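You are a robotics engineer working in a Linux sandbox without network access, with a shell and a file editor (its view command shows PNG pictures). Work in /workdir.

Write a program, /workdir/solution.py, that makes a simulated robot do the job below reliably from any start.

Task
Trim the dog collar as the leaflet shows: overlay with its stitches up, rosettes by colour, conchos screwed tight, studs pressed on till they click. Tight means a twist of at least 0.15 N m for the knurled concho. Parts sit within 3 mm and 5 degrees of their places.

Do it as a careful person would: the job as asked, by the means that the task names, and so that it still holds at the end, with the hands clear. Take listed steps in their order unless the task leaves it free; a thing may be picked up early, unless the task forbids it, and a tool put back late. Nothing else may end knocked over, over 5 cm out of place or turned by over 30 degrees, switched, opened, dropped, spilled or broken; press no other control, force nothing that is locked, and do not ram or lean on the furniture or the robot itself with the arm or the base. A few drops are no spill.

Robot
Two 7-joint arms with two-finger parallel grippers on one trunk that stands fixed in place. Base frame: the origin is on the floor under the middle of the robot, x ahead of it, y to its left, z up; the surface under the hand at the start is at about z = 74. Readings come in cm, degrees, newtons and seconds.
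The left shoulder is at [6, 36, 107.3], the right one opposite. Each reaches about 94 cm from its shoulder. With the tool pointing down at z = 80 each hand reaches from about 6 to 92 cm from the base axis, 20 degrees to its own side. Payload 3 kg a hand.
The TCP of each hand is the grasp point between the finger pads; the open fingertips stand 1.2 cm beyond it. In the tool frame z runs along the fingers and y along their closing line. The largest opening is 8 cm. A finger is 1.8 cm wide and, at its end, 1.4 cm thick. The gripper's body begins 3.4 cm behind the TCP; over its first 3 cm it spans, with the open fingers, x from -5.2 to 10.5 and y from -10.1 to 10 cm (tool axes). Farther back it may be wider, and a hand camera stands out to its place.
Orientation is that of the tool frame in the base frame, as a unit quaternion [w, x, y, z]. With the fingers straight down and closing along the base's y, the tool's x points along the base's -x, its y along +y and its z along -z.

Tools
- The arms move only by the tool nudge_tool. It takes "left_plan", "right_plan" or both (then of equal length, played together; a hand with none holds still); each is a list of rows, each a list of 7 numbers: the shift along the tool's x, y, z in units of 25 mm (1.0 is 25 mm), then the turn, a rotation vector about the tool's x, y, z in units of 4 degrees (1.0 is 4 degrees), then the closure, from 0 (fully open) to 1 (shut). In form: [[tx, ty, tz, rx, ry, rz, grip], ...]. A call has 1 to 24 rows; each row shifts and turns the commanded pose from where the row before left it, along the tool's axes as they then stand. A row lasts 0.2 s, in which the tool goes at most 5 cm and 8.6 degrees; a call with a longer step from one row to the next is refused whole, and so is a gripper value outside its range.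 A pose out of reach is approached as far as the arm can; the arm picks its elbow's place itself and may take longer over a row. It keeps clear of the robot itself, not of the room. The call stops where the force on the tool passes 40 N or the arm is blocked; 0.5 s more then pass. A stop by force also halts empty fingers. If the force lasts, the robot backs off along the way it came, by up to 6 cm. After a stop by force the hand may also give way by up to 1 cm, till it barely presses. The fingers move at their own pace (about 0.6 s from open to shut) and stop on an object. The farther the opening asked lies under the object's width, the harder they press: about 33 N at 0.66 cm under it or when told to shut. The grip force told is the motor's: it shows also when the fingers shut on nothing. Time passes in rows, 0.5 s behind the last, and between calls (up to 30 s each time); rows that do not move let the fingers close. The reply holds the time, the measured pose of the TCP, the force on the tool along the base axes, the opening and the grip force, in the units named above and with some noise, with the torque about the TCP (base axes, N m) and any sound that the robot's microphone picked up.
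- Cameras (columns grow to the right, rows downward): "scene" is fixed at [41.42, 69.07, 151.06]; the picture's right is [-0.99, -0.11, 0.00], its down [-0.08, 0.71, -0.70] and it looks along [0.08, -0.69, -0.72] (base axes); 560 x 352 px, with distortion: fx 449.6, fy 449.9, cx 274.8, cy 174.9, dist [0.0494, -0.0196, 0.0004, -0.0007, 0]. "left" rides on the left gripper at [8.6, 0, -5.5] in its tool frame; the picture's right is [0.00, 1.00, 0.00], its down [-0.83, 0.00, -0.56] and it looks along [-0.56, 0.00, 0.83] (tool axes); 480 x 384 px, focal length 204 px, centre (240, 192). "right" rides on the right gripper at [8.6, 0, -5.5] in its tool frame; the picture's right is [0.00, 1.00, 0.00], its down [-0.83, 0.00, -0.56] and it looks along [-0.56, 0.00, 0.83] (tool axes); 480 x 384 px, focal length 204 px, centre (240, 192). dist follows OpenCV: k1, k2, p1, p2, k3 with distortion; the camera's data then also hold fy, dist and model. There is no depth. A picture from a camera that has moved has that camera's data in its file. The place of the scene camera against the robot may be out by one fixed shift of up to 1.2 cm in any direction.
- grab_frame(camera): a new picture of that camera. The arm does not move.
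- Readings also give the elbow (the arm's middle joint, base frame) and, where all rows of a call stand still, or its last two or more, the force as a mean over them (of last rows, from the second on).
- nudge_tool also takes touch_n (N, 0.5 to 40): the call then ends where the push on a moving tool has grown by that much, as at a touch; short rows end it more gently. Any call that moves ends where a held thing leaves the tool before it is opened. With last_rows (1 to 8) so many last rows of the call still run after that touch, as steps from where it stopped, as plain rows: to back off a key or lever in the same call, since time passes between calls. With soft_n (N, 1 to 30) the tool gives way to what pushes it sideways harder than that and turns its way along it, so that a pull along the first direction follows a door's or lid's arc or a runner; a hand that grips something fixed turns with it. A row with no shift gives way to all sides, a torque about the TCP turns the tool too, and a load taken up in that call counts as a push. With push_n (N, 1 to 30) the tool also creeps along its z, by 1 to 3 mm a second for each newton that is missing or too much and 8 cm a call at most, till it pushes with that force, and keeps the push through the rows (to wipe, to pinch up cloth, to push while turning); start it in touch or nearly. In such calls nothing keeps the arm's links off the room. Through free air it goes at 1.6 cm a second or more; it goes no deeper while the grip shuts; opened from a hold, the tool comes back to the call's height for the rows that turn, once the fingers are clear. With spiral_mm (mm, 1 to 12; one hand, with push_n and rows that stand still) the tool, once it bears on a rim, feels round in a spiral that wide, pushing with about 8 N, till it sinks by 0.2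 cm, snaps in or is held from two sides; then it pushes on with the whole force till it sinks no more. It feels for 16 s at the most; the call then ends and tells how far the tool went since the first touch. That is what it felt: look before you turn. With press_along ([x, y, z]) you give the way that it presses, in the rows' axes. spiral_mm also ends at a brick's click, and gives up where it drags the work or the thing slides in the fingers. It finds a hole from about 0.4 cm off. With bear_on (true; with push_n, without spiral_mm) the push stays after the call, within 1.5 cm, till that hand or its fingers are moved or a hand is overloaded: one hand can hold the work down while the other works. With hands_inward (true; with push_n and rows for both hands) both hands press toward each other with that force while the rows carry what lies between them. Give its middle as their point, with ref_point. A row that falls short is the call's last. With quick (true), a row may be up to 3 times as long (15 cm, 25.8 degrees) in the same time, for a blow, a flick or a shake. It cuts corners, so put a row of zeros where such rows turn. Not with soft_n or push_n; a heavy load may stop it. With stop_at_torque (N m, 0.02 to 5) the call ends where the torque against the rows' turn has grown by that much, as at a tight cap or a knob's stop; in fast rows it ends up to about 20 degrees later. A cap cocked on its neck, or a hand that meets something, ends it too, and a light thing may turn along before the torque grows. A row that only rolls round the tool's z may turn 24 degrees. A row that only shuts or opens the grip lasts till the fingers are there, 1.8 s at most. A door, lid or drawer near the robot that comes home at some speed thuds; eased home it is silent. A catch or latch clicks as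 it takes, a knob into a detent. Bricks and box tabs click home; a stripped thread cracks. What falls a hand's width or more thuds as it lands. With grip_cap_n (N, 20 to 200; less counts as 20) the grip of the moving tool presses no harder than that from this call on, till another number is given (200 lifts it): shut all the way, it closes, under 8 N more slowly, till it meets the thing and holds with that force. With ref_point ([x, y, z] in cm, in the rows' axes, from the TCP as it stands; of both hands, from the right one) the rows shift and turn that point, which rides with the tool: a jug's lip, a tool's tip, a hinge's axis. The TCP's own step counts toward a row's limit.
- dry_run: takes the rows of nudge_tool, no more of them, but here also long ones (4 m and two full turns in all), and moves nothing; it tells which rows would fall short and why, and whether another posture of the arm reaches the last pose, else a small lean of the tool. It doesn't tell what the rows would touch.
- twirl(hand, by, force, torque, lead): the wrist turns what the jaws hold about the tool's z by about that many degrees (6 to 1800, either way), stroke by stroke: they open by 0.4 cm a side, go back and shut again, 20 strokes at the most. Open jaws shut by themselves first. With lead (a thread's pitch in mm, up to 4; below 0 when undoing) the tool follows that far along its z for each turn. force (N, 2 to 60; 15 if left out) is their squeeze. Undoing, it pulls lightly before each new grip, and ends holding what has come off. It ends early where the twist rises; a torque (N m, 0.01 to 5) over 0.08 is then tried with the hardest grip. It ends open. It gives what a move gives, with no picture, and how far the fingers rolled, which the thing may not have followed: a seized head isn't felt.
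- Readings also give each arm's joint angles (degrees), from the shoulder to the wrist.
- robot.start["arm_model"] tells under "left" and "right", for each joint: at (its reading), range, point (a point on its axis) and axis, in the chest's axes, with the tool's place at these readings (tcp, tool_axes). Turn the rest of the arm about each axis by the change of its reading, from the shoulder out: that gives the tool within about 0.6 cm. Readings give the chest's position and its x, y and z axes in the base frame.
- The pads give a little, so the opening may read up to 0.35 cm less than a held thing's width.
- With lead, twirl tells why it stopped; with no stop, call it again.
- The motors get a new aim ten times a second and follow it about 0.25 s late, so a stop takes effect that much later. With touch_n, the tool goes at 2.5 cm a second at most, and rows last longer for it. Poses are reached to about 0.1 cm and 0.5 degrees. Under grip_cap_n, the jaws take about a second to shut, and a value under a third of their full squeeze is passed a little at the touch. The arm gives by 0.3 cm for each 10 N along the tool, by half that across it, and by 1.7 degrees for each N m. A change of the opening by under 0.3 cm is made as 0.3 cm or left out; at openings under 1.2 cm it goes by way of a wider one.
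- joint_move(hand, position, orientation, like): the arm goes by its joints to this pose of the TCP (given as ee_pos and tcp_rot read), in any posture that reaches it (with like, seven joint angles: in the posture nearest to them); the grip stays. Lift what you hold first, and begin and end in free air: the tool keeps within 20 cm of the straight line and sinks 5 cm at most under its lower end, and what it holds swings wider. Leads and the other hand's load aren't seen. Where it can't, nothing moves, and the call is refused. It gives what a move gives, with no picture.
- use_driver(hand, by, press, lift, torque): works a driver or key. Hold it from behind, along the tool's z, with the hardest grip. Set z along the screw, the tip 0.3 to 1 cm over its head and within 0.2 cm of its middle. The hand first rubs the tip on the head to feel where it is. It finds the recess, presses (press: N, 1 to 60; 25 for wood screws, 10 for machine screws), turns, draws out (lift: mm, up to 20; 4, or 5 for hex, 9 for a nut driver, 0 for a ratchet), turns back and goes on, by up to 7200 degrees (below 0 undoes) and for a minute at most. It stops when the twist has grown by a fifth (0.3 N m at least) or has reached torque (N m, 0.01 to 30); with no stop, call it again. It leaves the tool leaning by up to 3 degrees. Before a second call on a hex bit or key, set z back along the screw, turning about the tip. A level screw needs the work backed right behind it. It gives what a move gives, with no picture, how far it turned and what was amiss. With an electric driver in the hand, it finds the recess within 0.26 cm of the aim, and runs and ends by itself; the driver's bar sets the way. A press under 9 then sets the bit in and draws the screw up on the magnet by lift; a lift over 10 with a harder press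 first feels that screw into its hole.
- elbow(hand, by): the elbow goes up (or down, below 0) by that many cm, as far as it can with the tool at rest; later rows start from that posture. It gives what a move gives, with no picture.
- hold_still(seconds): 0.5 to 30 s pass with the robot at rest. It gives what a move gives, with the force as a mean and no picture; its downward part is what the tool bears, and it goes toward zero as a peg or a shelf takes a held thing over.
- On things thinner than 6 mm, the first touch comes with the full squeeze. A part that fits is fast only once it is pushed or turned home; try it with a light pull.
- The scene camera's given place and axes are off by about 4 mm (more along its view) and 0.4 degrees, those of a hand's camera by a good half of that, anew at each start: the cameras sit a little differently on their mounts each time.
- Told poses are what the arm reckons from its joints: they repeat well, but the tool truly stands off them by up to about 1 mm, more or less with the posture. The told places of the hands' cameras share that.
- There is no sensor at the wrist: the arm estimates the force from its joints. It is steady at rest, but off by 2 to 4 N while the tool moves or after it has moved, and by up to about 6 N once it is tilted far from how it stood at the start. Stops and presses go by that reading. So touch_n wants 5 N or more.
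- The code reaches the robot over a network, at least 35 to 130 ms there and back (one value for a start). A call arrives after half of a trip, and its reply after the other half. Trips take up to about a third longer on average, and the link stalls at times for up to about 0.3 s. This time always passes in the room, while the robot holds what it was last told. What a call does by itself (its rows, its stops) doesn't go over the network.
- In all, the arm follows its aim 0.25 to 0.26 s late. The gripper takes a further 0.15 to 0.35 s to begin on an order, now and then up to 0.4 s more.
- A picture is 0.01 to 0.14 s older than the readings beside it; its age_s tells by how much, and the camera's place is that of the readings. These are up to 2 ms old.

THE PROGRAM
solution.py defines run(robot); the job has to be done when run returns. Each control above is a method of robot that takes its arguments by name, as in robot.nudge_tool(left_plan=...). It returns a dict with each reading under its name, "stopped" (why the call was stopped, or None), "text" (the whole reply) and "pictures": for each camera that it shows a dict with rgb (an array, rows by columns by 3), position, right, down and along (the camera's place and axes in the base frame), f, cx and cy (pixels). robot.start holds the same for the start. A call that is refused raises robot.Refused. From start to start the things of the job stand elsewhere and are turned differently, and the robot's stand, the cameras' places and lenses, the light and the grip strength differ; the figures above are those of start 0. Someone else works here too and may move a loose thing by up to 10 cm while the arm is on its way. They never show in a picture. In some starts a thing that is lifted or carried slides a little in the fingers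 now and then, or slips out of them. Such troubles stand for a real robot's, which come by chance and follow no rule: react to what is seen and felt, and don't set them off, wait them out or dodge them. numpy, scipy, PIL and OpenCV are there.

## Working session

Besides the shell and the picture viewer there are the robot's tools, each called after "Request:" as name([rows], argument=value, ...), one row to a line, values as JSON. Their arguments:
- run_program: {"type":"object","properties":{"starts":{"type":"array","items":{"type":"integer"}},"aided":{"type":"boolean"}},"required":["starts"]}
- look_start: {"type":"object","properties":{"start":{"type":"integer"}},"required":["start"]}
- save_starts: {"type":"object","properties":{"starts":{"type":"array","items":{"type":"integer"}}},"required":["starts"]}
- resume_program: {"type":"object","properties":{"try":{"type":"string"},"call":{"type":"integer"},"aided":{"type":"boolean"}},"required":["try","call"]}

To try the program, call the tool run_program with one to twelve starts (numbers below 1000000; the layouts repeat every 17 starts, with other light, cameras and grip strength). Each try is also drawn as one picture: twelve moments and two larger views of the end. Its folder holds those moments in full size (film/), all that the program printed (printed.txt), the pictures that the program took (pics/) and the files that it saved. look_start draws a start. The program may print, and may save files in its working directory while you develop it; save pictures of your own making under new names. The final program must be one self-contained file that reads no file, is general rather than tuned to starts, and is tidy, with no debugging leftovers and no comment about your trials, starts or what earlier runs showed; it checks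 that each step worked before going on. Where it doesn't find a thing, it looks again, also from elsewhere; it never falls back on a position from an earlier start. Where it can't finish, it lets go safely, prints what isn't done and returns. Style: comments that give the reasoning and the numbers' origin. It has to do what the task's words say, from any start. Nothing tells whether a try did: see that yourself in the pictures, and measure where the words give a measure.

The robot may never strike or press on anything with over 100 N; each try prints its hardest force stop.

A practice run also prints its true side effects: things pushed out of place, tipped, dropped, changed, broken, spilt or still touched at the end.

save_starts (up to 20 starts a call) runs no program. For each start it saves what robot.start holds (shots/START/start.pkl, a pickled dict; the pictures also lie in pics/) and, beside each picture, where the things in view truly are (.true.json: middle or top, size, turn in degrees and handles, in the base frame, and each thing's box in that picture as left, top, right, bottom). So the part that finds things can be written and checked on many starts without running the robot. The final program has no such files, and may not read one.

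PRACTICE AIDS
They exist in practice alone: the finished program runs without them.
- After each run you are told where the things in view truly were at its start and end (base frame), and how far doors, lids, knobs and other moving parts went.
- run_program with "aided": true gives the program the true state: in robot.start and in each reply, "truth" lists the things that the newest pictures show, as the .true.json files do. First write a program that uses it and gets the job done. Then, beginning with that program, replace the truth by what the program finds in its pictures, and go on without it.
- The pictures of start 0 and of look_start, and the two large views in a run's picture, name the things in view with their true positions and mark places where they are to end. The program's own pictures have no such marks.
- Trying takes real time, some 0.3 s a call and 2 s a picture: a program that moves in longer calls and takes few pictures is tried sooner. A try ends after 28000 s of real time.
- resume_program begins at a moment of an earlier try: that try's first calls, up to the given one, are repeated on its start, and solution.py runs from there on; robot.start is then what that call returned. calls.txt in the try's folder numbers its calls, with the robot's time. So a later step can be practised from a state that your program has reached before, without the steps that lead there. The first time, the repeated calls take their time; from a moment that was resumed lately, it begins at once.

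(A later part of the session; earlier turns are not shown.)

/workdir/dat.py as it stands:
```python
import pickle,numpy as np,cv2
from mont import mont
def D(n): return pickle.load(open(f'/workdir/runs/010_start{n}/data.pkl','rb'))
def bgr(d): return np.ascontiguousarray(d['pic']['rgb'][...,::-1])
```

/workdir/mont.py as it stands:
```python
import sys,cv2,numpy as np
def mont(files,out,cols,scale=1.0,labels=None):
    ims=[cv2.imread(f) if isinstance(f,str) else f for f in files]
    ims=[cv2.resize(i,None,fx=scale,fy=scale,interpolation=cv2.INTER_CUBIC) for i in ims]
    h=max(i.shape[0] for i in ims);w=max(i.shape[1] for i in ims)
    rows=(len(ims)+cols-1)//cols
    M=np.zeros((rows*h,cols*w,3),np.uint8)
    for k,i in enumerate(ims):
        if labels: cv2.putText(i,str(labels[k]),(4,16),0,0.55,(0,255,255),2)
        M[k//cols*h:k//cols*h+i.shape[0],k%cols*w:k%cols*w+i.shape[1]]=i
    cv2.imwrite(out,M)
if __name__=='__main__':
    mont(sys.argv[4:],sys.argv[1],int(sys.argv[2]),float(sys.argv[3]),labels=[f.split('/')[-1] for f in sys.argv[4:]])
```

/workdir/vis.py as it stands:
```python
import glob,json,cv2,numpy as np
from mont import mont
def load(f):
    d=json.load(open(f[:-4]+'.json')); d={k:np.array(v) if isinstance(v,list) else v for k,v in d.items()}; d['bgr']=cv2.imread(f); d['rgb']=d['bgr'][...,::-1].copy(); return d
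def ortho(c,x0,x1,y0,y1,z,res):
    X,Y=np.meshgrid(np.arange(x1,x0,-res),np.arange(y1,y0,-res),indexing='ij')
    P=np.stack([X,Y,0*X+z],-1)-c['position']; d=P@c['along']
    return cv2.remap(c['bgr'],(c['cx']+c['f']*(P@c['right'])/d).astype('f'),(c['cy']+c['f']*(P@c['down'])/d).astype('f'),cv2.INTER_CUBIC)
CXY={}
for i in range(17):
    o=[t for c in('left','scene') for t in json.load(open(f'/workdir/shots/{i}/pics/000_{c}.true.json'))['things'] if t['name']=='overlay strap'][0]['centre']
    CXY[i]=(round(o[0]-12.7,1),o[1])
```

View /workdir/view/a.png

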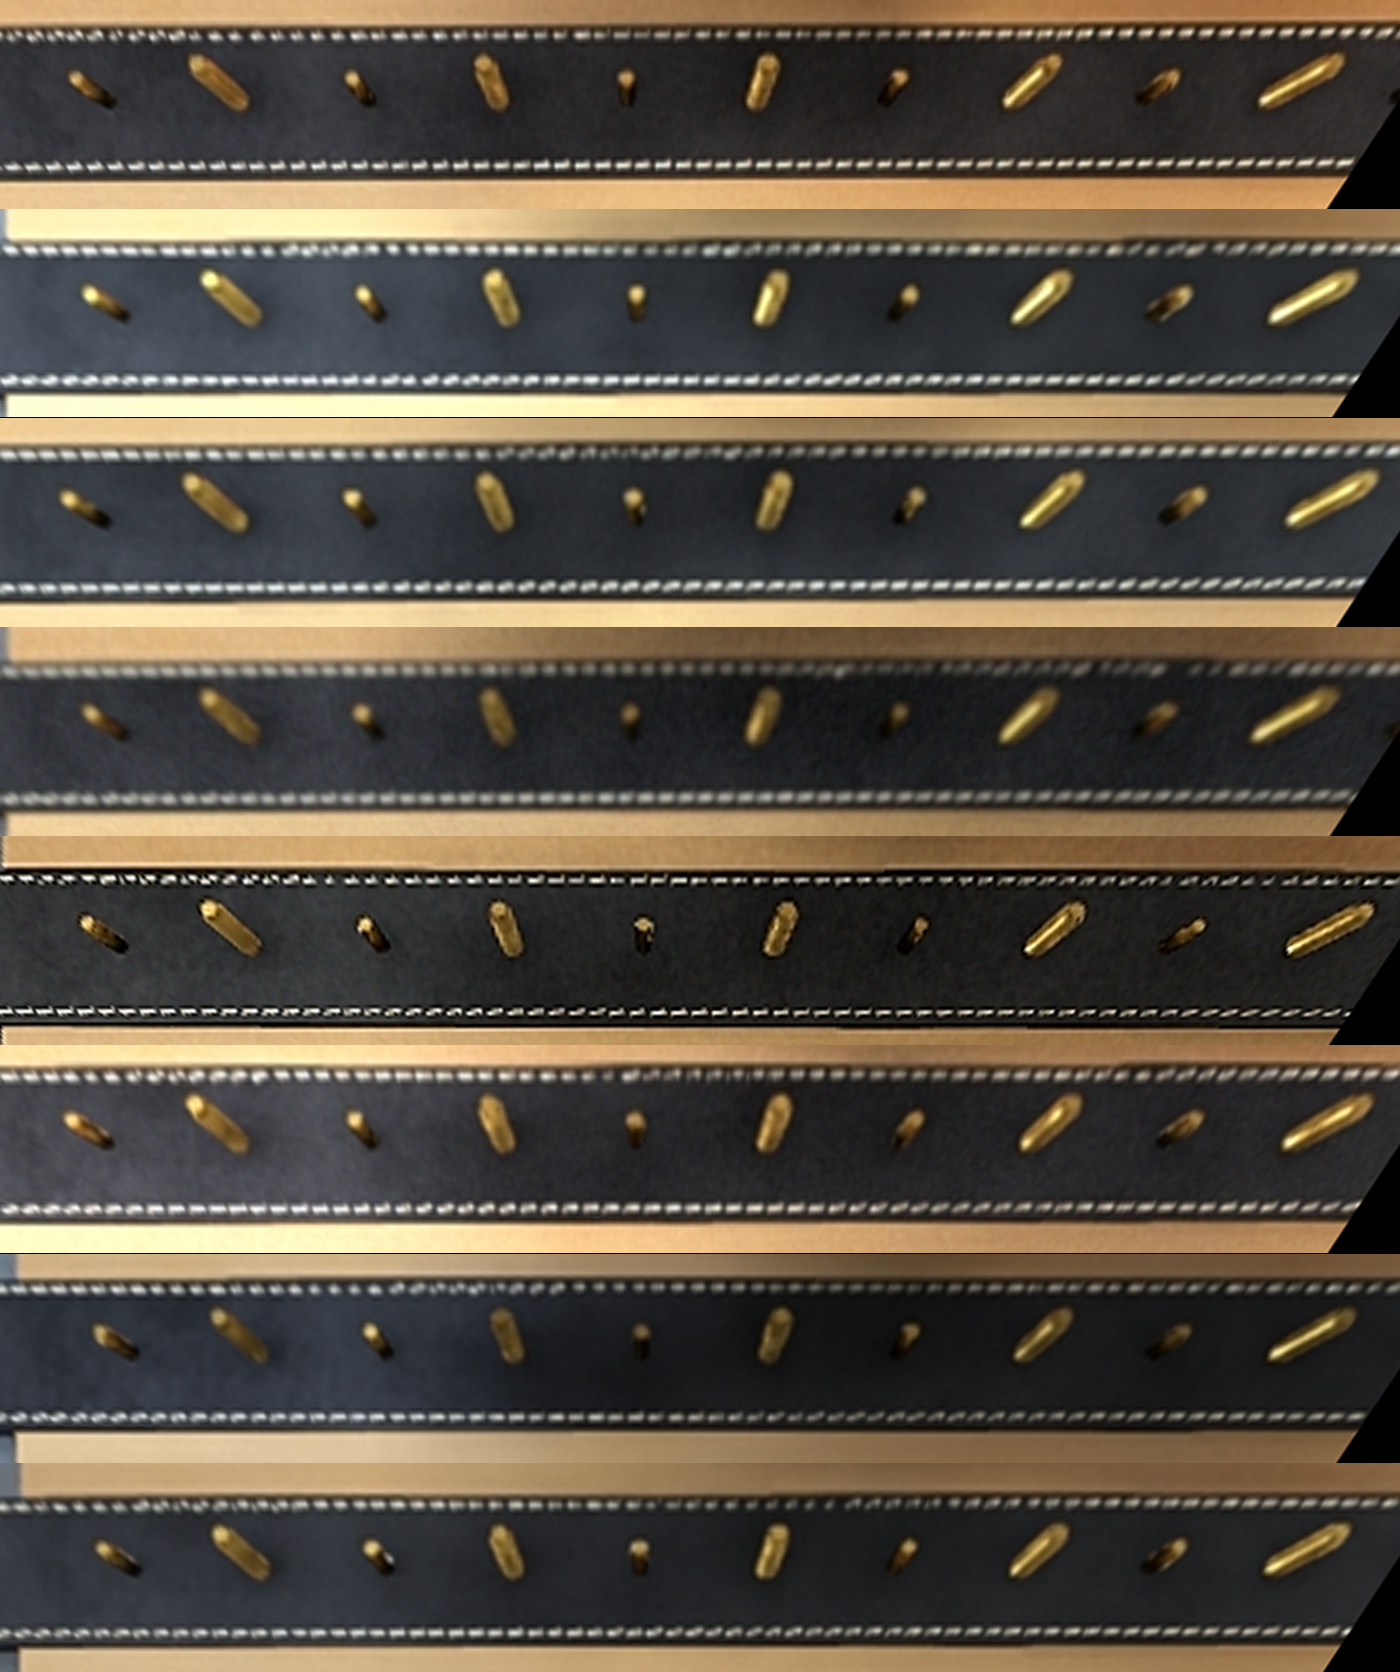

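```bash
cd /workdir && python3 - <<'E'
import json
for i in range(0,17,2):
    for c in ('left','right'):
        d=json.load(open(f'shots/{i}/pics/000_{c}.json')); print(i,c,{k:v for k,v in d.items() if k not in('position',)})
from dat import *
from vis import ortho
for n in (0,2,5,8,12,15,18,31):
    Q=D(n); d=Q['data']; cx,cy=Q['cx'],Q['cy']
    out=[]
    for i,x0,z in ((3,cx,75.87),(7,cx,75.87),(13,cx+12.7,76.5)):
        c=dict(d[i]['pic']); c['bgr']=bgr(d[i])
        y0,y1=(cy-8,cy+14) if i!=13 else (cy-3,cy+12)
        o=ortho(c,x0-2.6,x0+2.6,y0,y1,z,0.025)[...,0].astype(float)
        o=(o-cv2.GaussianBlur(o,(0,0),20,sigmaY=0.1))*np.hanning(o.shape[1])
        F=np.abs(np.fft.rfft(o,16384,axis=1)); fr=np.fft.rfftfreq(16384,0.025); F[:,fr<1.2]=0
        for half in (slice(0,104),slice(104,208)):
            r,k=np.unravel_index(F[half].argmax(),F[half].shape); out.append((round(2.6-(r+half.start)*0.025,2),round(1/fr[k],3)))
    print(n,[(float(a),float(b)) for a,b in out])
E
```

```text
0 left {'right': [-0.0005, 1.0, -0.0001], 'down': [0.8269, 0.0005, 0.5625], 'along': [0.5625, 0.0003, -0.8269], 'f': 204.2, 'cx': 240.0, 'cy': 192.0, 'age_s': 0.045}
0 right {'right': [-0.0008, 1.0, 0.0002], 'down': [0.8265, 0.0004, 0.563], 'along': [0.563, 0.0007, -0.8265], 'f': 204.2, 'cx': 240.0, 'cy': 192.0, 'age_s': 0.044}
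2 left {'right': [-0.0016, 1.0, -0.0019], 'down': [0.8269, 0.0024, 0.5623], 'along': [0.5623, -0.0006, -0.8269], 'f': 204.2, 'cx': 240.0, 'cy': 192.0, 'age_s': 0.109}
2 right {'right': [-0.0004, 1.0, -0.001], 'down': [0.8271, 0.001, 0.562], 'along': [0.562, -0.0006, -0.8272], 'f': 204.2, 'cx': 240.0, 'cy': 192.0, 'age_s': 0.116}
4 left {'right': [-0.0006, 1.0, -0.0016], 'down': [0.8267, 0.0014, 0.5627], 'along': [0.5627, -0.001, -0.8267], 'f': 204.2, 'cx': 240.0, 'cy': 192.0, 'age_s': 0.092}
4 right {'right': [-0.0001, 1.0, -0.0024], 'down': [0.8277, 0.0014, 0.5611], 'along': [0.5611, -0.002, -0.8277], 'f': 204.2, 'cx': 240.0, 'cy': 192.0, 'age_s': 0.092}
6 left {'right': [0.001, 1.0, 0.0008], 'down': [0.8274, -0.0013, 0.5616], 'along': [0.5616, 0.0001, -0.8274], 'f': 204.2, 'cx': 240.0, 'cy': 192.0, 'age_s': 0.034}
6 right {'right': [0.0008, 1.0, 0.0004], 'down': [0.8277, -0.0009, 0.5613], 'along': [0.5613, -0.0, -0.8277], 'f': 204.2, 'cx': 240.0, 'cy': 192.0, 'age_s': 0.038}
8 left {'right': [0.0008, 1.0, 0.0003], 'down': [0.8267, -0.0009, 0.5626], 'along': [0.5626, -0.0003, -0.8267], 'f': 204.2, 'cx': 240.0, 'cy': 192.0, 'age_s': 0.047}
8 right {'right': [-0.0011, 1.0, -0.0002], 'down': [0.8266, 0.0011, 0.5627], 'along': [0.5627, 0.0005, -0.8266], 'f': 204.2, 'cx': 240.0, 'cy': 192.0, 'age_s': 0.052}
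10 left {'right': [0.0023, 1.0, 0.0002], 'down': [0.827, -0.002, 0.5622], 'along': [0.5622, -0.0011, -0.827], 'f': 204.2, 'cx': 240.0, 'cy': 192.0, 'age_s': 0.025}
10 right {'right': [0.0011, 1.0, -0.0], 'down': [0.8273, -0.0009, 0.5618], 'along': [0.5618, -0.0006, -0.8273], 'f': 204.2, 'cx': 240.0, 'cy': 192.0, 'age_s': 0.038}
12 left {'right': [0.0002, 1.0, 0.0004], 'down': [0.8254, -0.0004, 0.5645], 'along': [0.5645, 0.0003, -0.8254], 'f': 204.2, 'cx': 240.0, 'cy': 192.0, 'age_s': 0.028}
12 right {'right': [-0.0024, 1.0, -0.0003], 'down': [0.8258, 0.0021, 0.5639], 'along': [0.5639, 0.0011, -0.8258], 'f': 204.2, 'cx': 240.0, 'cy': 192.0, 'age_s': 0.022}
14 left {'right': [-0.0005, 1.0, -0.0002], 'down': [0.8266, 0.0005, 0.5628], 'along': [0.5628, 0.0001, -0.8266], 'f': 204.2, 'cx': 240.0, 'cy': 192.0, 'age_s': 0.022}
14 right {'right': [0.0001, 1.0, -0.0009], 'down': [0.8268, 0.0005, 0.5624], 'along': [0.5624, -0.0009, -0.8268], 'f': 204.2, 'cx': 240.0, 'cy': 192.0, 'age_s': 0.038}
16 left {'right': [-0.001, 1.0, -0.0013], 'down': [0.8277, 0.0016, 0.5612], 'along': [0.5612, -0.0005, -0.8277], 'f': 204.2, 'cx': 240.0, 'cy': 192.0, 'age_s': 0.029}
16 right {'right': [-0.0004, 1.0, -0.0006], 'down': [0.8276, 0.0007, 0.5613], 'along': [0.5613, -0.0002, -0.8276], 'f': 204.2, 'cx': 240.0, 'cy': 192.0, 'age_s': 0.044}
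0 [(1.72, 0.506), (-1.52, 0.504), (1.62, 0.506), (-1.63, 0.508), (1.18, 0.501), (-0.9, 0.5)]
2 [(1.6, 0.503), (-1.65, 0.503), (1.98, 0.5), (-1.23, 0.501), (1.05, 0.496), (-0.98, 0.496)]
5 [(1.8, 0.521), (-1.55, 0.518), (1.68, 0.517), (-1.65, 0.517), (1.12, 0.52), (-1.02, 0.519)]
8 [(1.58, 0.498), (-1.68, 0.498), (1.9, 0.498), (-1.25, 0.496), (1.2, 0.493), (-0.83, 0.493)]
12 [(1.5, 0.513), (-1.82, 0.515), (1.83, 0.509), (-1.45, 0.508), (0.9, 0.512), (-1.18, 0.511)]
15 [(1.85, 0.518), (-1.45, 0.514), (1.42, 0.514), (-1.82, 0.516), (1.12, 0.519), (-1.0, 0.517)]
18 [(1.8, 0.498), (-1.48, 0.495), (1.55, 0.497), (-1.6, 0.496), (0.92, 0.497), (-1.08, 0.496)]
31 [(1.55, 0.491), (-1.65, 0.493), (1.92, 0.494), (-1.27, 0.493), (0.92, 0.493), (-1.08, 0.493)]
```

```bash
cd /workdir && python3 - <<'E'
from dat import *
def proj(c,P):
    q=np.array(P)-c['position']; z=q@c['along']; return np.array([c['cx']+c['f']*(q@c['right'])/z,c['cy']+c['f']*(q@c['down'])/z]),z
for name,out in (('concho','a'),('stud','b')):
    ims=[];lab=[]
    for n in (0,2,5,8,12,15,18,31):
        for i,d in enumerate(D(n)['data']):
            if d['tag'][0]=='part' and name in d['tag'][1]:
                p,z=proj(d['pic'],d['tag'][2]); r=int(204/z*(2.0 if name=='concho' else 1.3))
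                ims.append(cv2.resize(cv2.getRectSubPix(bgr(d),(2*r,2*r),tuple(map(float,p))),(160,160),interpolation=cv2.INTER_CUBIC)); lab.append(f'{n}.{i}')
    mont(ims,f'view/{out}.png',9,1.0,lab)
E
```

```text
(no output)
```

View /workdir/view/a.png

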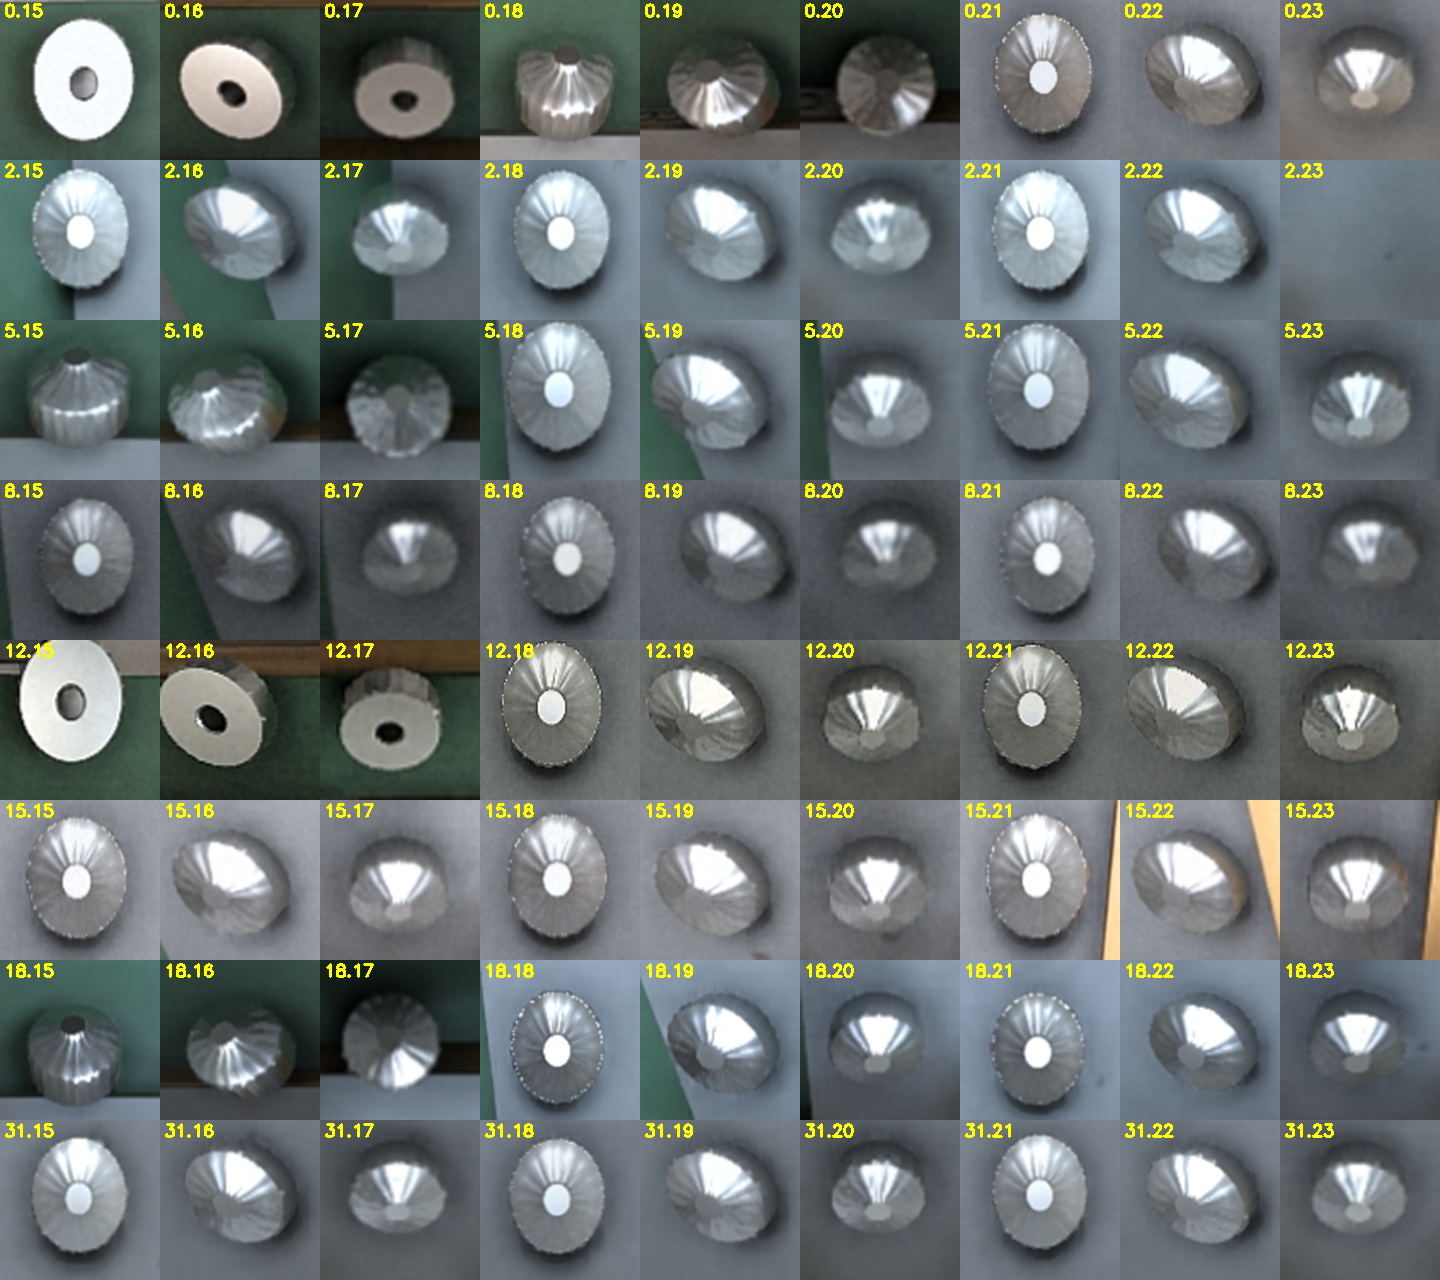

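View /workdir/view/b.png

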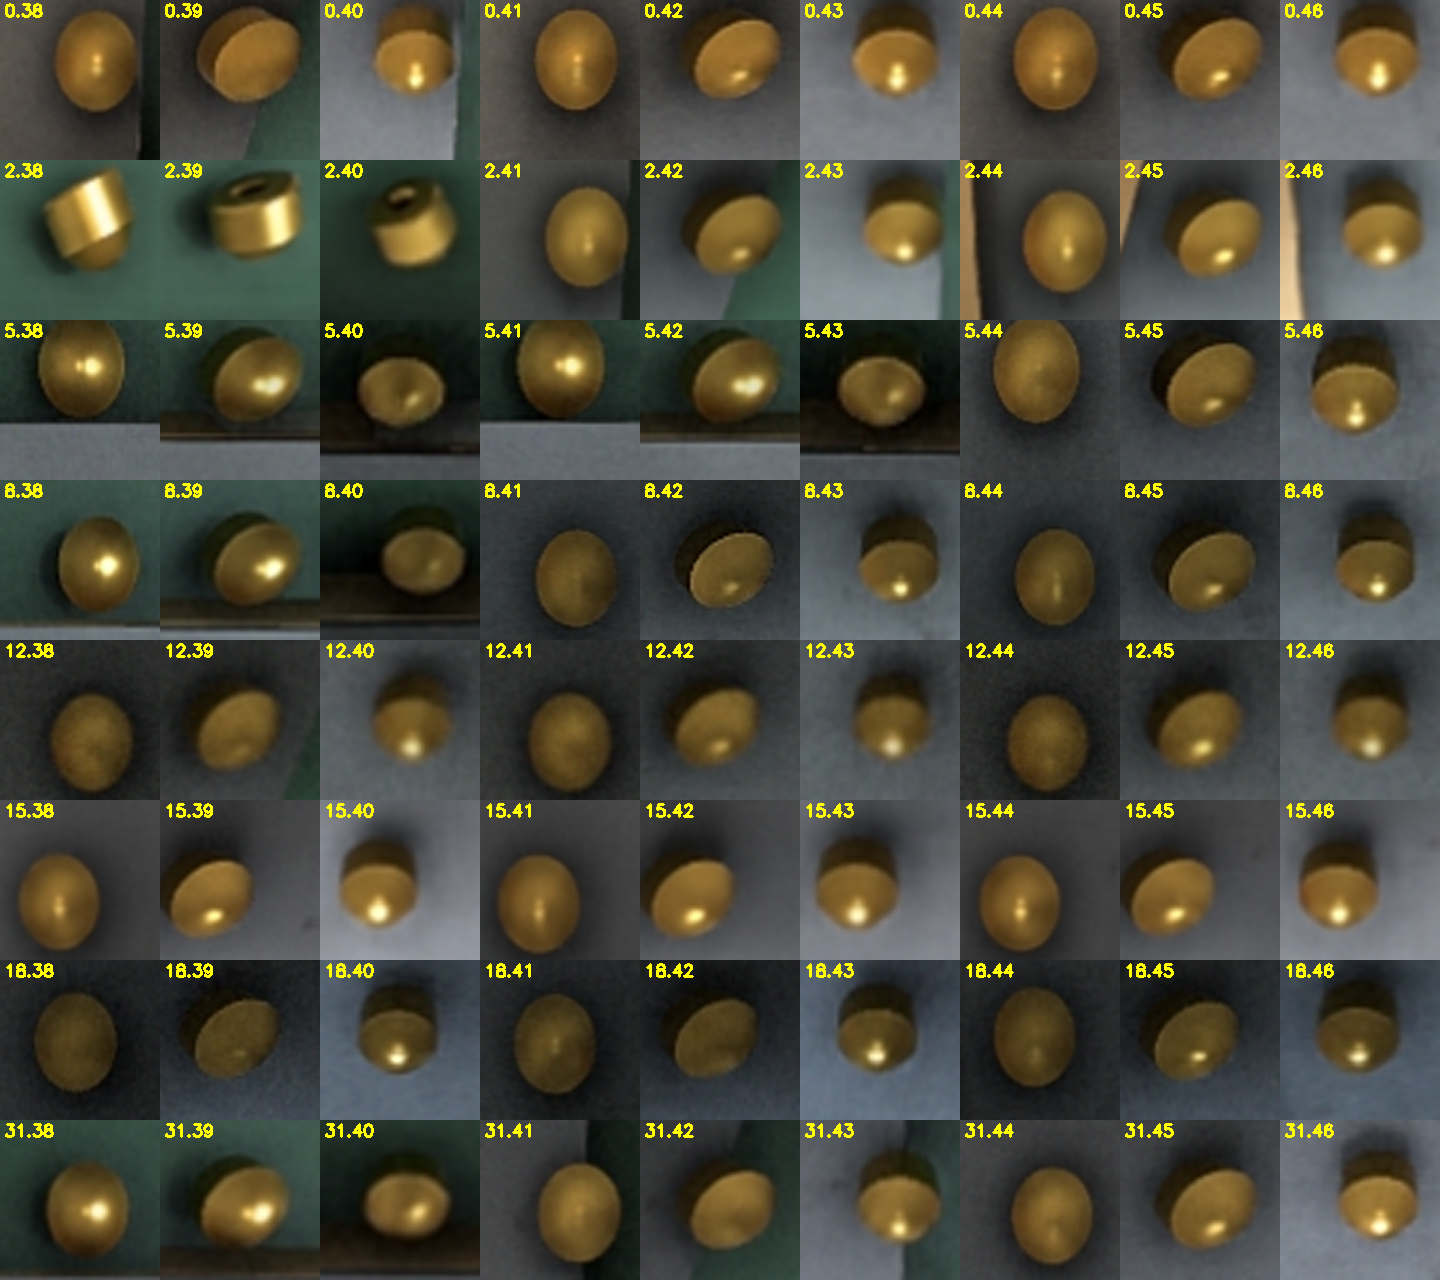

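```bash
cd /workdir
mkdir -p src && python3 - <<'E'
from dat import *
from vis import ortho
Q=D(0); d=Q['data']; cx,cy=Q['cx'],Q['cy']
ims=[]
for i in (0,1,24):
    c=dict(d[i]['pic']); c['bgr']=bgr(d[i])
    o=ortho(c,cx-4,cx+16,cy-35,cy+35,76,0.05)
    for y in range(-30,35,5):
        px=int((35-y)/0.05); cv2.line(o,(px,0),(px,12),(0,255,255),1); cv2.putText(o,str(y),(px+2,24),0,0.45,(0,255,255),1)
    ims.append(o)
mont(ims,'view/a.png',1,1.0)
E
```

```text
(no output)
```

View /workdir/view/a.png

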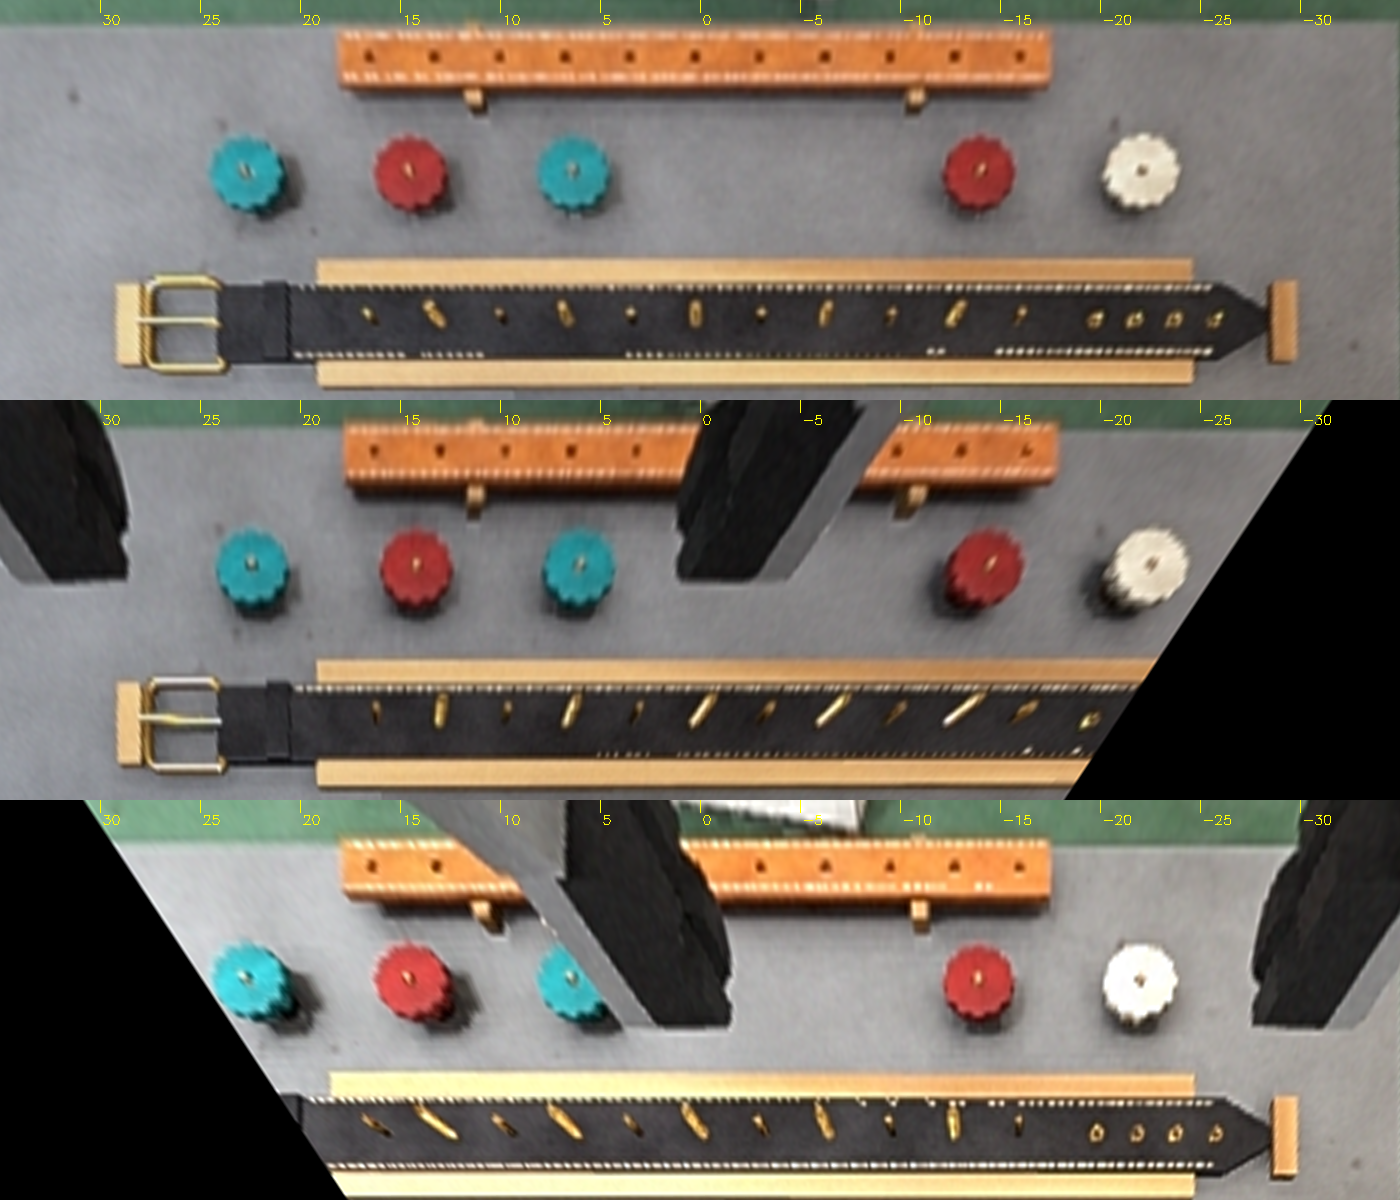

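```bash
cd /workdir && cat > src/10_head.py <<'E'
"""Trim the dog collar: overlay, rosettes, conchos, studs, in the leaflet's order.

The holes leave under a millimetre of play on the posts, while the hand cameras are told up to
4 mm wrong. So each hand first calibrates its camera on the collar's stitches, and from then on
measures every part, and the post it goes on, from close by just before it acts.

Lengths are in cm, angles in degrees, forces in N. Poses are 4 x 4 matrices in the base frame.
The collar's own frame lies on its top face at the middle post, with y towards the buckle.
"""
from collections import namedtuple
from itertools import product

import cv2
import numpy as np
from scipy.optimize import least_squares
from scipy.spatial.transform import Rotation

# ---------------------------------------------------------------- the kit, measured from pictures
TABLE_Z = 74.0                  # from the task; each hand refines it by touching the board
BOARD_THICK = 1.4
BOARD_X, BOARD_Y = (-18.5, 15.5), (-36.0, 36.0)      # its edges in the collar's frame
COLLAR_THICK = 0.45
RAIL_X, RAIL_Y = (2.05, 3.05), (-24.6, 18.9)         # the two wooden rails of the jig
POST_PITCH = 3.2                # posts -5 to 5; the even ones are tall and threaded
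TALL_POSTS, SHORT_POSTS = (4, 2, 0, -2, -4), (-5, -3, -1, 1, 3, 5)
OVERLAY_SIZE = (2.6, 35.0, 0.3)

# Two dashed seams at x = +-offset, from y = first to last; a dash has its middle at y = phase.
Seams = namedtuple("Seams", "offset first last pitch phase")
COLLAR_SEAMS = Seams(1.62, -25.0, 19.5, 0.505, 0.0)
OVERLAY_SEAMS = Seams(1.03, -17.0, 17.0, 0.503, 0.0)

UP = np.array([0.0, 0.0, 1.0])


# ---------------------------------------------------------------- poses
def turn(rotvec):
    return Rotation.from_rotvec(np.radians(rotvec)).as_matrix()


def pose(place, axes=np.eye(3)):
    result = np.eye(4)
    result[:3, :3], result[:3, 3] = axes, place
    return result


def moved(frame, change):
    """The frame shifted by change[:3] and turned by change[3:], both in its own axes."""
    return frame @ pose(change[:3], turn(change[3:]))


def apply(frame, points):
    return np.asarray(points, float) @ frame[:3, :3].T + frame[:3, 3]


def unit(vector):
    return vector / (np.linalg.norm(vector, axis=-1, keepdims=True) + 1e-9)


def heading(direction):
    return np.degrees(np.arctan2(direction[1], direction[0]))


def angle_between(a, b):
    return np.degrees(np.arccos(np.clip(unit(a) @ unit(b), -1, 1)))


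def grid(*steps):
    """All combinations of the given values, one to a row."""
    return np.stack(np.meshgrid(*steps, indexing="ij"), -1).reshape(-1, len(steps)).astype(float)


def span(reach, step):
    count = round(reach / step)
    return np.arange(-count, count + 1) * step


E
cat > src/20_view.py <<'E'
# ---------------------------------------------------------------- pictures
class View:
    """A hand camera's picture, with the tool's pose and the correction of the camera's place."""

    def __init__(self, picture, tool, opening, correction):
        self.rgb = picture["rgb"].astype(np.float32)
        self.focal = picture["f"]
        self.middle = np.array([picture["cx"], picture["cy"]])
        axes = np.column_stack([picture[name] for name in ("right", "down", "along")])
        self.told = pose(picture["position"], axes)
        self.tool = tool
        self.correct(correction)
        self.clear = self._clear_of_hand(opening)
        self._fields = {}

    def correct(self, correction):
        self.camera = moved(self.told, correction)
        self.eye = self.camera[:3, 3]

    def depth(self, points):
        return np.maximum((np.asarray(points) - self.eye) @ self.camera[:3, 2], 0.1)

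    def project(self, points):
        across = (np.asarray(points) - self.eye) @ self.camera[:3, :2]
        return self.middle + self.focal * across / self.depth(points)[..., None]

    def on_level(self, pixel, z):
        """Where the ray through a pixel meets the level z."""
        ray = self.camera[:3, :3] @ np.append((pixel - self.middle) / self.focal, 1)
        return self.eye + ray * (z - self.eye[2]) / ray[2]

    @staticmethod
    def read(image, pixels):
        """Values between the pixels; zero outside the picture."""
        flat = np.reshape(pixels, (-1, 2)).astype(np.float32)
        width = 1024                                  # cv2.remap takes only maps of a limited side
        padded = np.pad(flat, ((0, -len(flat) % width), (0, 0))).reshape(-1, width, 2)
        values = cv2.remap(image, padded, None, cv2.INTER_LINEAR).reshape(-1, *image.shape[2:])
        return values[:len(flat)].reshape(*np.shape(pixels)[:-1], *image.shape[2:])

    def sample(self, image, points):
        return self.read(image, self.project(points))

    def shows(self, points):
        return self.sample(self.clear, points) > 0.99

    def _clear_of_hand(self, opening):
        """1 where the picture shows the room, 0 on the fingers and the gripper's body."""
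        clear = np.ones(self.rgb.shape[:2], np.float32)
        clear[364:] = 0
        # Sections through a finger: tool z, half width, inner and outer face beyond the opening.
        sections = [(1.25, 0.95, 0, 1.5), (-1.0, 1.0, 0, 1.7), (-3.4, 1.3, 0.5, 3.2)]
        for side, (a, b) in product((-1, 1), zip(sections, sections[1:])):
            corners = [(x, side * (opening / 2 + y), z) for z, half, *faces in (a, b)
                       for x in (-half, half) for y in faces]
            hull = cv2.convexHull(self.project(apply(self.tool, corners)).round().astype(np.int32))
            cv2.fillConvexPoly(clear, hull, 0)
        return cv2.erode(clear, np.ones((3, 3)))

    def edge_field(self, blur):
        """Each pixel's edge direction as (cos, sin) of twice its angle, so that it has no sign.

        Dividing by the contrast nearby makes faint and glaring edges count alike. Shiny parts
        need that: they are brighter than their ground in one place and darker in the next.
        """
        if not self._fields:
            image = cv2.GaussianBlur(np.log(self.rgb + 25), (0, 0), 0.8)
            dy, dx = np.gradient(image, axis=(0, 1))
            field = np.dstack([(dx * dx - dy * dy).sum(-1), 2 * (dx * dy).sum(-1)])
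            energy = (dx * dx + dy * dy).sum(-1)
            grain = 4 * np.median(energy)
            self._fields[0] = field * (self.clear / (cv2.GaussianBlur(energy, (0, 0), 2.5) + grain))[..., None]
        if blur not in self._fields:
            self._fields[blur] = cv2.GaussianBlur(self._fields[0], (0, 0), blur)
        return self._fields[blur]


def warmth(rgb):
    """Red against blue: high for wood, brass and the overlay, near zero for board and collar."""
    return (rgb[..., 0] - rgb[..., 2]) / (rgb.sum(-1) + 60)


E
cat > src/30_shape.py <<'E'
# ---------------------------------------------------------------- round parts
class Shape:
    """A turned part as a mesh whose edges are matched to the edges in pictures.

    The profile runs as (radius, height, sharp) from the middle of the underside to the middle of
    the top. A mesh edge shows where it is sharp and faces the camera, or is part of the outline.
    """

    def __init__(self, profile, fluted=(), sides=24):
        self.radius = max(r for r, _, _ in profile)
        self.height = max(h for _, h, _ in profile)
        angles = np.arange(sides) * 2 * np.pi / sides
        half = np.pi / sides

        def ring(r, h, offset=0.0):
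            return np.column_stack([r * np.cos(angles + offset), r * np.sin(angles + offset), np.full(sides, h)])

        steps = np.diff([p[:2] for p in profile], axis=0)
        normals = unit(np.column_stack([steps[:, 1], -steps[:, 0]]))
        edges = []            # rows of: middle, extent, the two faces' normals, weight if no outline
        for i, (r, h, sharp) in enumerate(profile[1:-1]):
            edges.append((ring(r, h), ring(2 * half * r, 0, np.pi / 2), ring(*normals[i]), ring(*normals[i + 1]), sharp))
        for i, (step, normal) in enumerate(zip(steps, normals)):
            count = int(np.ceil(np.hypot(*step) / 0.3)) if step[1] else 0
            for k in range(count):
                r, h = profile[i][:2] + step * (k + 0.5) / count
                edges.append((ring(r, h), ring(*step / count), ring(*normal, -half), ring(*normal, half),
                              FLUTE_WEIGHT * (i in fluted)))
        self.middles, self.extents, self.faces_a, self.faces_b = (np.vstack([e[k] for e in edges]) for k in range(4))
        self.middles[:, 2] -= self.height / 2
        self.weights = np.repeat([e[4] for e in edges], sides)

    def match(self, view, centre, axis, shifts, blur):
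        """For each shift of the part, the length of its edges that the picture bears out."""
        first = unit(np.cross(axis, UP if abs(axis[2]) < 0.9 else (1, 0, 0)))
        axes = np.array([first, np.cross(axis, first), axis])
        to_eye = axes @ (view.eye - centre) - self.middles
        front_a, front_b = (self.faces_a * to_eye).sum(1) > 0, (self.faces_b * to_eye).sum(1) > 0
        weights = np.where(front_a != front_b, 1.0, self.weights * front_a)
        shown = weights > 0
        points = centre + self.middles[shown] @ axes
        pixels = view.project(points)
        extents = view.project(points + 0.01 * self.extents[shown] @ axes) - pixels
        normal = np.arctan2(extents[:, 0], -extents[:, 1])
        lengths = 100 * np.hypot(*extents.T) * weights[shown] * view.depth(centre) / view.focal
        # Small shifts only move and scale the part's picture.
        scales = view.depth(centre) / view.depth(centre + shifts)
        shifted = view.project(centre + shifts)[:, None] + scales[:, None, None] * (pixels - view.project(centre))
        field = view.read(view.edge_field(blur), shifted)
        found = field[..., 0] @ (lengths * np.cos(2 * normal)) + field[..., 1] @ (lengths * np.sin(2 * normal))
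        return found, lengths.sum()


FLUTE_WEIGHT = 0.25
POST = Shape([(0, 0, 0), (0.2, 0, 1), (0.2, 1.25, 0), (0.13, 1.35, 0), (0, 1.35, 0)], sides=12)
CONCHO = Shape([(0, 0, 0), (0.27, 0, 1), (1.2, 0, 1), (1.2, 0.85, 1), (0.35, 1.3, 1), (0, 1.3, 0)], fluted=(2, 3))
STUD = Shape([(0, 0, 0), (0.2, 0, 1), (0.65, 0, 1), (0.65, 0.7, 1), (0.4, 1.02, 0), (0.15, 1.2, 0), (0, 1.2, 0)])


E
cat > src/40_collar.py <<'E'
# ---------------------------------------------------------------- the collar and the overlay
def find_jig(view):
    """The collar's rough frame, from the two pale rails that flank it; None if they don't show."""
    cell, top = 0.25, TABLE_Z + BOARD_THICK + COLLAR_THICK
    xs, ys = np.arange(25, 95, cell), np.arange(-50, 50, cell)
    points = grid(xs, ys, [top]).reshape(len(xs), len(ys), 3)
    plan = np.clip(view.sample(warmth(view.rgb) * view.clear, points), -0.1, 0.2)
    offsets = grid(span(20, cell), span(32, cell), [0]).reshape(161, -1, 3)
    best = (0.05, None)                               # the rails give 0.12 and more
    for yaw in span(25, 1):
        local = offsets @ turn(yaw * UP)
        x, y = abs(local[..., 0]), local[..., 1]
        rails = (x > RAIL_X[0]) & (x < RAIL_X[1]) & (y > RAIL_Y[0]) & (y < RAIL_Y[1])
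        around = (x < RAIL_X[1] + 1.5) & (y > RAIL_Y[0] - 3) & (y < RAIL_Y[1] + 3) & ~rails
        score = cv2.filter2D(plan, -1, rails / rails.sum() - around / around.sum(), borderType=cv2.BORDER_CONSTANT)
        if score.max() > best[0]:
            best = (score.max(), pose(points.reshape(-1, 3)[score.argmax()], turn(yaw * UP)))
    return best[1]


def post_marks(view, collar):
    """Tall posts near the camera: their middles in the collar's frame, and their pixels."""
    middles, pixels = [], []
    shifts = grid(span(0.9, 0.05), span(1.4, 0.05), [0])
    warm = cv2.GaussianBlur(warmth(view.rgb), (0, 0), 1.0)
    for post in TALL_POSTS:
        line = grid([0], [post * POST_PITCH], np.linspace(0, POST.height, 7))
        points = apply(collar, line + shifts[:, None])
        if view.depth(points[len(points) // 2, 3]) > 18 or view.shows(points).mean() < 0.9:
            continue
        brass = view.sample(warm, points).mean(1)
        # Rails are warm too, but unlike a post they stay so along the collar.
        along = 0.7 * collar[:3, 1]
        brass -= np.maximum(view.sample(warm, points + along).mean(1), view.sample(warm, points - along).mean(1))
        if brass.max() > 0.04:
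            middles.append(line[3])
            pixels.append(view.project(points[brass > 0.6 * brass.max(), 3].mean(0)))
    return np.reshape(middles, (-1, 3)), np.reshape(pixels, (-1, 2))


def stitch_marks(view, strap, seams, reach=0.3):
    """Points on a strap's seams in its own frame, and the pixels where the picture has them.

    Only a seam varies with the stitches' pitch. So across the strap it lies where that wave is
    strongest, and the wave's phase tells its place along the strap, to within one stitch.
    """
    middles = grid([-seams.offset, seams.offset], np.arange(seams.first + 0.7, seams.last - 0.7, 0.8), [0])
    scale = view.project(apply(strap, middles + (0, seams.pitch, 0))) - view.project(apply(strap, middles))
    middles = middles[(np.hypot(*scale.T) > 5) & view.shows(apply(strap, middles))]
    across, along = span(reach, 0.025), span(1.5 * seams.pitch, seams.pitch / 12)
    points = apply(strap, middles[:, None] + grid(across, along, [0])).reshape(-1, len(across), len(along), 3)
    window = np.hanning(len(along)) / np.hanning(len(along)).sum()
    patch = view.sample(view.rgb[..., 1:].mean(-1), points)
    patch -= (patch @ window)[..., None]
    wave = patch @ (window * np.exp(-2j * np.pi * along / seams.pitch))
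    power = abs(wave) ** 2
    weight = np.maximum(power - 0.4 * power.max(1, keepdims=True), 0) + 1e-9
    weight /= weight.sum(1, keepdims=True)
    purity = 2 * (weight * power).sum(1) / ((weight * (patch ** 2 @ window)).sum(1) + 4)
    phase = (weight * wave).sum(1) * np.exp(-2j * np.pi * (middles[:, 1] - seams.phase) / seams.pitch)
    offsets = np.column_stack([weight @ across, -np.angle(phase) / (2 * np.pi) * seams.pitch, np.zeros(len(middles))])
    good = (purity > 0.65) & (weight[:, [0, -1]].sum(1) < 0.02) & view.shows(points).all((1, 2))
    return middles[good], view.project(apply(strap, middles + offsets))[good]


def fit(misses, leeway, noise):
    """Parameters that make the misses (in pixels) small, each held near zero by its leeway.

    Returns them with the share of marks that fit. Marks that are far off count less and less.
    """
    leeway = np.array(leeway, float)

    def residuals(scaled, weights):
        return np.append(weights[:, None] * misses(scaled * leeway) / noise, scaled)

    scaled, weights = np.zeros(len(leeway)), np.ones(len(misses(0 * leeway)))
    for softness in (8, 4, 2, 2, 2):
        scaled = least_squares(residuals, scaled, args=(weights,), method="lm").x
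        distances = np.linalg.norm(misses(scaled * leeway), axis=1) / noise
        weights = 1 / np.sqrt(1 + (distances / softness) ** 2)
    return scaled * leeway, np.mean(distances < 3) if len(distances) else 0.0


def calibrate(views, collar):
    """The camera's correction and the collar's frame that make all views agree; None if none do.

    The collar's height is taken as known. The posts come first, since the stitches repeat every
    5 mm and so can only refine a place that is right to 2 mm.
    """
    correction = np.zeros(6)
    for by_posts in (True, True, False, False):
        marks = [post_marks(v, collar) if by_posts else stitch_marks(v, collar, COLLAR_SEAMS) for v in views]

        def misses(change):
            for view in views:
                view.correct(change[6:])
            frame = moved(collar, change[:6])
            return np.vstack([v.project(apply(frame, points)) - pixels for v, (points, pixels) in zip(views, marks)])

        change, share = fit(misses, [1, 1, 0.001, 0.2, 0.2, 2] + [0.3] * 3 + [0.3] * 3, 1.0 if by_posts else 0.4)
        count = len(misses(change))
        collar, correction = moved(collar, change[:6]), change[6:]
    return (correction, collar) if share > 0.7 and count > 8 * len(views) else None


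E
cat > t_cal.py <<'E'
import glob,sys,time
for f in sorted(glob.glob('src/[1-4]*.py')): exec(open(f).read())
from dat import D,bgr,mont
def tool(d): q=d['quat']; return pose(d['pos'],Rotation.from_quat([*q[1:],q[0]]).as_matrix())
def V(d,w=8,corr=np.zeros(6)): return View(d['pic'],tool(d),w,corr)
np.set_printoptions(precision=3,suppress=True,linewidth=200)
if __name__=='__main__':
    d=D(0)['data']; ims=[]
    for i,w in ((5,8),(11,0),(14,4.5)):
        v=V(d[i],w); im=bgr(d[i]).copy(); im[cv2.Canny((v.clear*255).astype('u1'),50,100)>0]=(0,0,255); ims.append(im)
    mont(ims,'view/a.png',3,1.0)
    for n in (0,2,5,8,12,15,18,31):
        Q=D(n); d=Q['data']; t=time.time()
        c=find_jig(V(d[0])); print(n,c[:2,3]-[Q['cx'],Q['cy']],heading(c[:3,0]),time.time()-t)
        for h in ('left','right'):
            vs=[V(x,8 if k<9 else 0) for k,x in enumerate([x for x in d if x['tag']=='cal' and x['hand']==h])]
            print('   ',[len(post_marks(v,c)[0]) for v in vs],[len(stitch_marks(v,c,COLLAR_SEAMS)[0]) for v in vs])
E
python3 t_cal.py
```

```text
0 [0. 0.] 0.0 0.3236103057861328
    [3, 5, 3, 2, 3, 5, 2, 2, 2, 2] [38, 81, 44, 28, 37, 82, 29, 29, 30, 30]
    [3, 5, 3, 2, 3, 5, 2, 2, 2, 2] [30, 0, 0, 1, 44, 46, 27, 0, 12, 15]
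2 [ 0.  -0.5] 0.0 0.29541993141174316
    [3, 5, 3, 3, 3, 5, 3, 3, 2, 2] [46, 83, 43, 28, 44, 0, 30, 28, 30, 28]
    [3, 5, 3, 2, 3, 5, 2, 2, 2, 2] [47, 50, 0, 0, 16, 89, 0, 0, 0, 0]
5 [-0.25 -0.5 ] 0.0 0.2939889430999756
    [3, 5, 3, 3, 3, 5, 3, 3, 2, 2] [0, 5, 0, 13, 25, 41, 30, 0, 12, 14]
    [3, 5, 3, 2, 3, 5, 2, 2, 2, 2] [44, 85, 38, 0, 0, 0, 6, 0, 0, 0]
8 [-0.25  0.  ] 0.0 0.29852962493896484
    [3, 5, 3, 2, 3, 5, 2, 2, 2, 2] [3, 26, 0, 0, 0, 0, 0, 0, 0, 0]
    [3, 5, 3, 2, 3, 5, 2, 2, 2, 2] [0, 11, 23, 23, 43, 88, 24, 25, 29, 26]
12 [-0.5 -0.5] 0.0 0.2938385009765625
    [3, 5, 3, 3, 3, 5, 3, 3, 2, 2] [0, 0, 3, 0, 0, 0, 15, 1, 0, 0]
    [3, 5, 3, 2, 3, 5, 2, 2, 2, 2] [0, 0, 0, 0, 0, 0, 0, 0, 0, 0]
15 [ 0.  -0.5] 0.0 0.2965390682220459
    [3, 5, 3, 3, 3, 5, 2, 3, 2, 2] [21, 47, 43, 29, 21, 41, 16, 30, 29, 28]
    [3, 5, 3, 2, 3, 5, 2, 2, 2, 2] [45, 46, 0, 0, 43, 89, 0, 0, 0, 0]
18 [ 0.  -0.5] 0.0 0.30025744438171387
    [3, 5, 3, 3, 3, 5, 3, 3, 2, 2] [35, 82, 45, 28, 42, 83, 30, 30, 30, 28]
    [3, 5, 3, 2, 3, 5, 2, 2, 2, 2] [47, 79, 33, 22, 40, 90, 22, 19, 27, 26]
31 [-0.25 -0.5 ] 0.0 0.28815293312072754
    [3, 5, 3, 3, 3, 5, 3, 3, 2, 2] [0, 27, 44, 25, 0, 0, 3, 30, 30, 15]
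    [3, 5, 3, 2, 3, 5, 2, 2, 2, 2] [0, 0, 42, 23, 43, 90, 26, 25, 28, 27]
```

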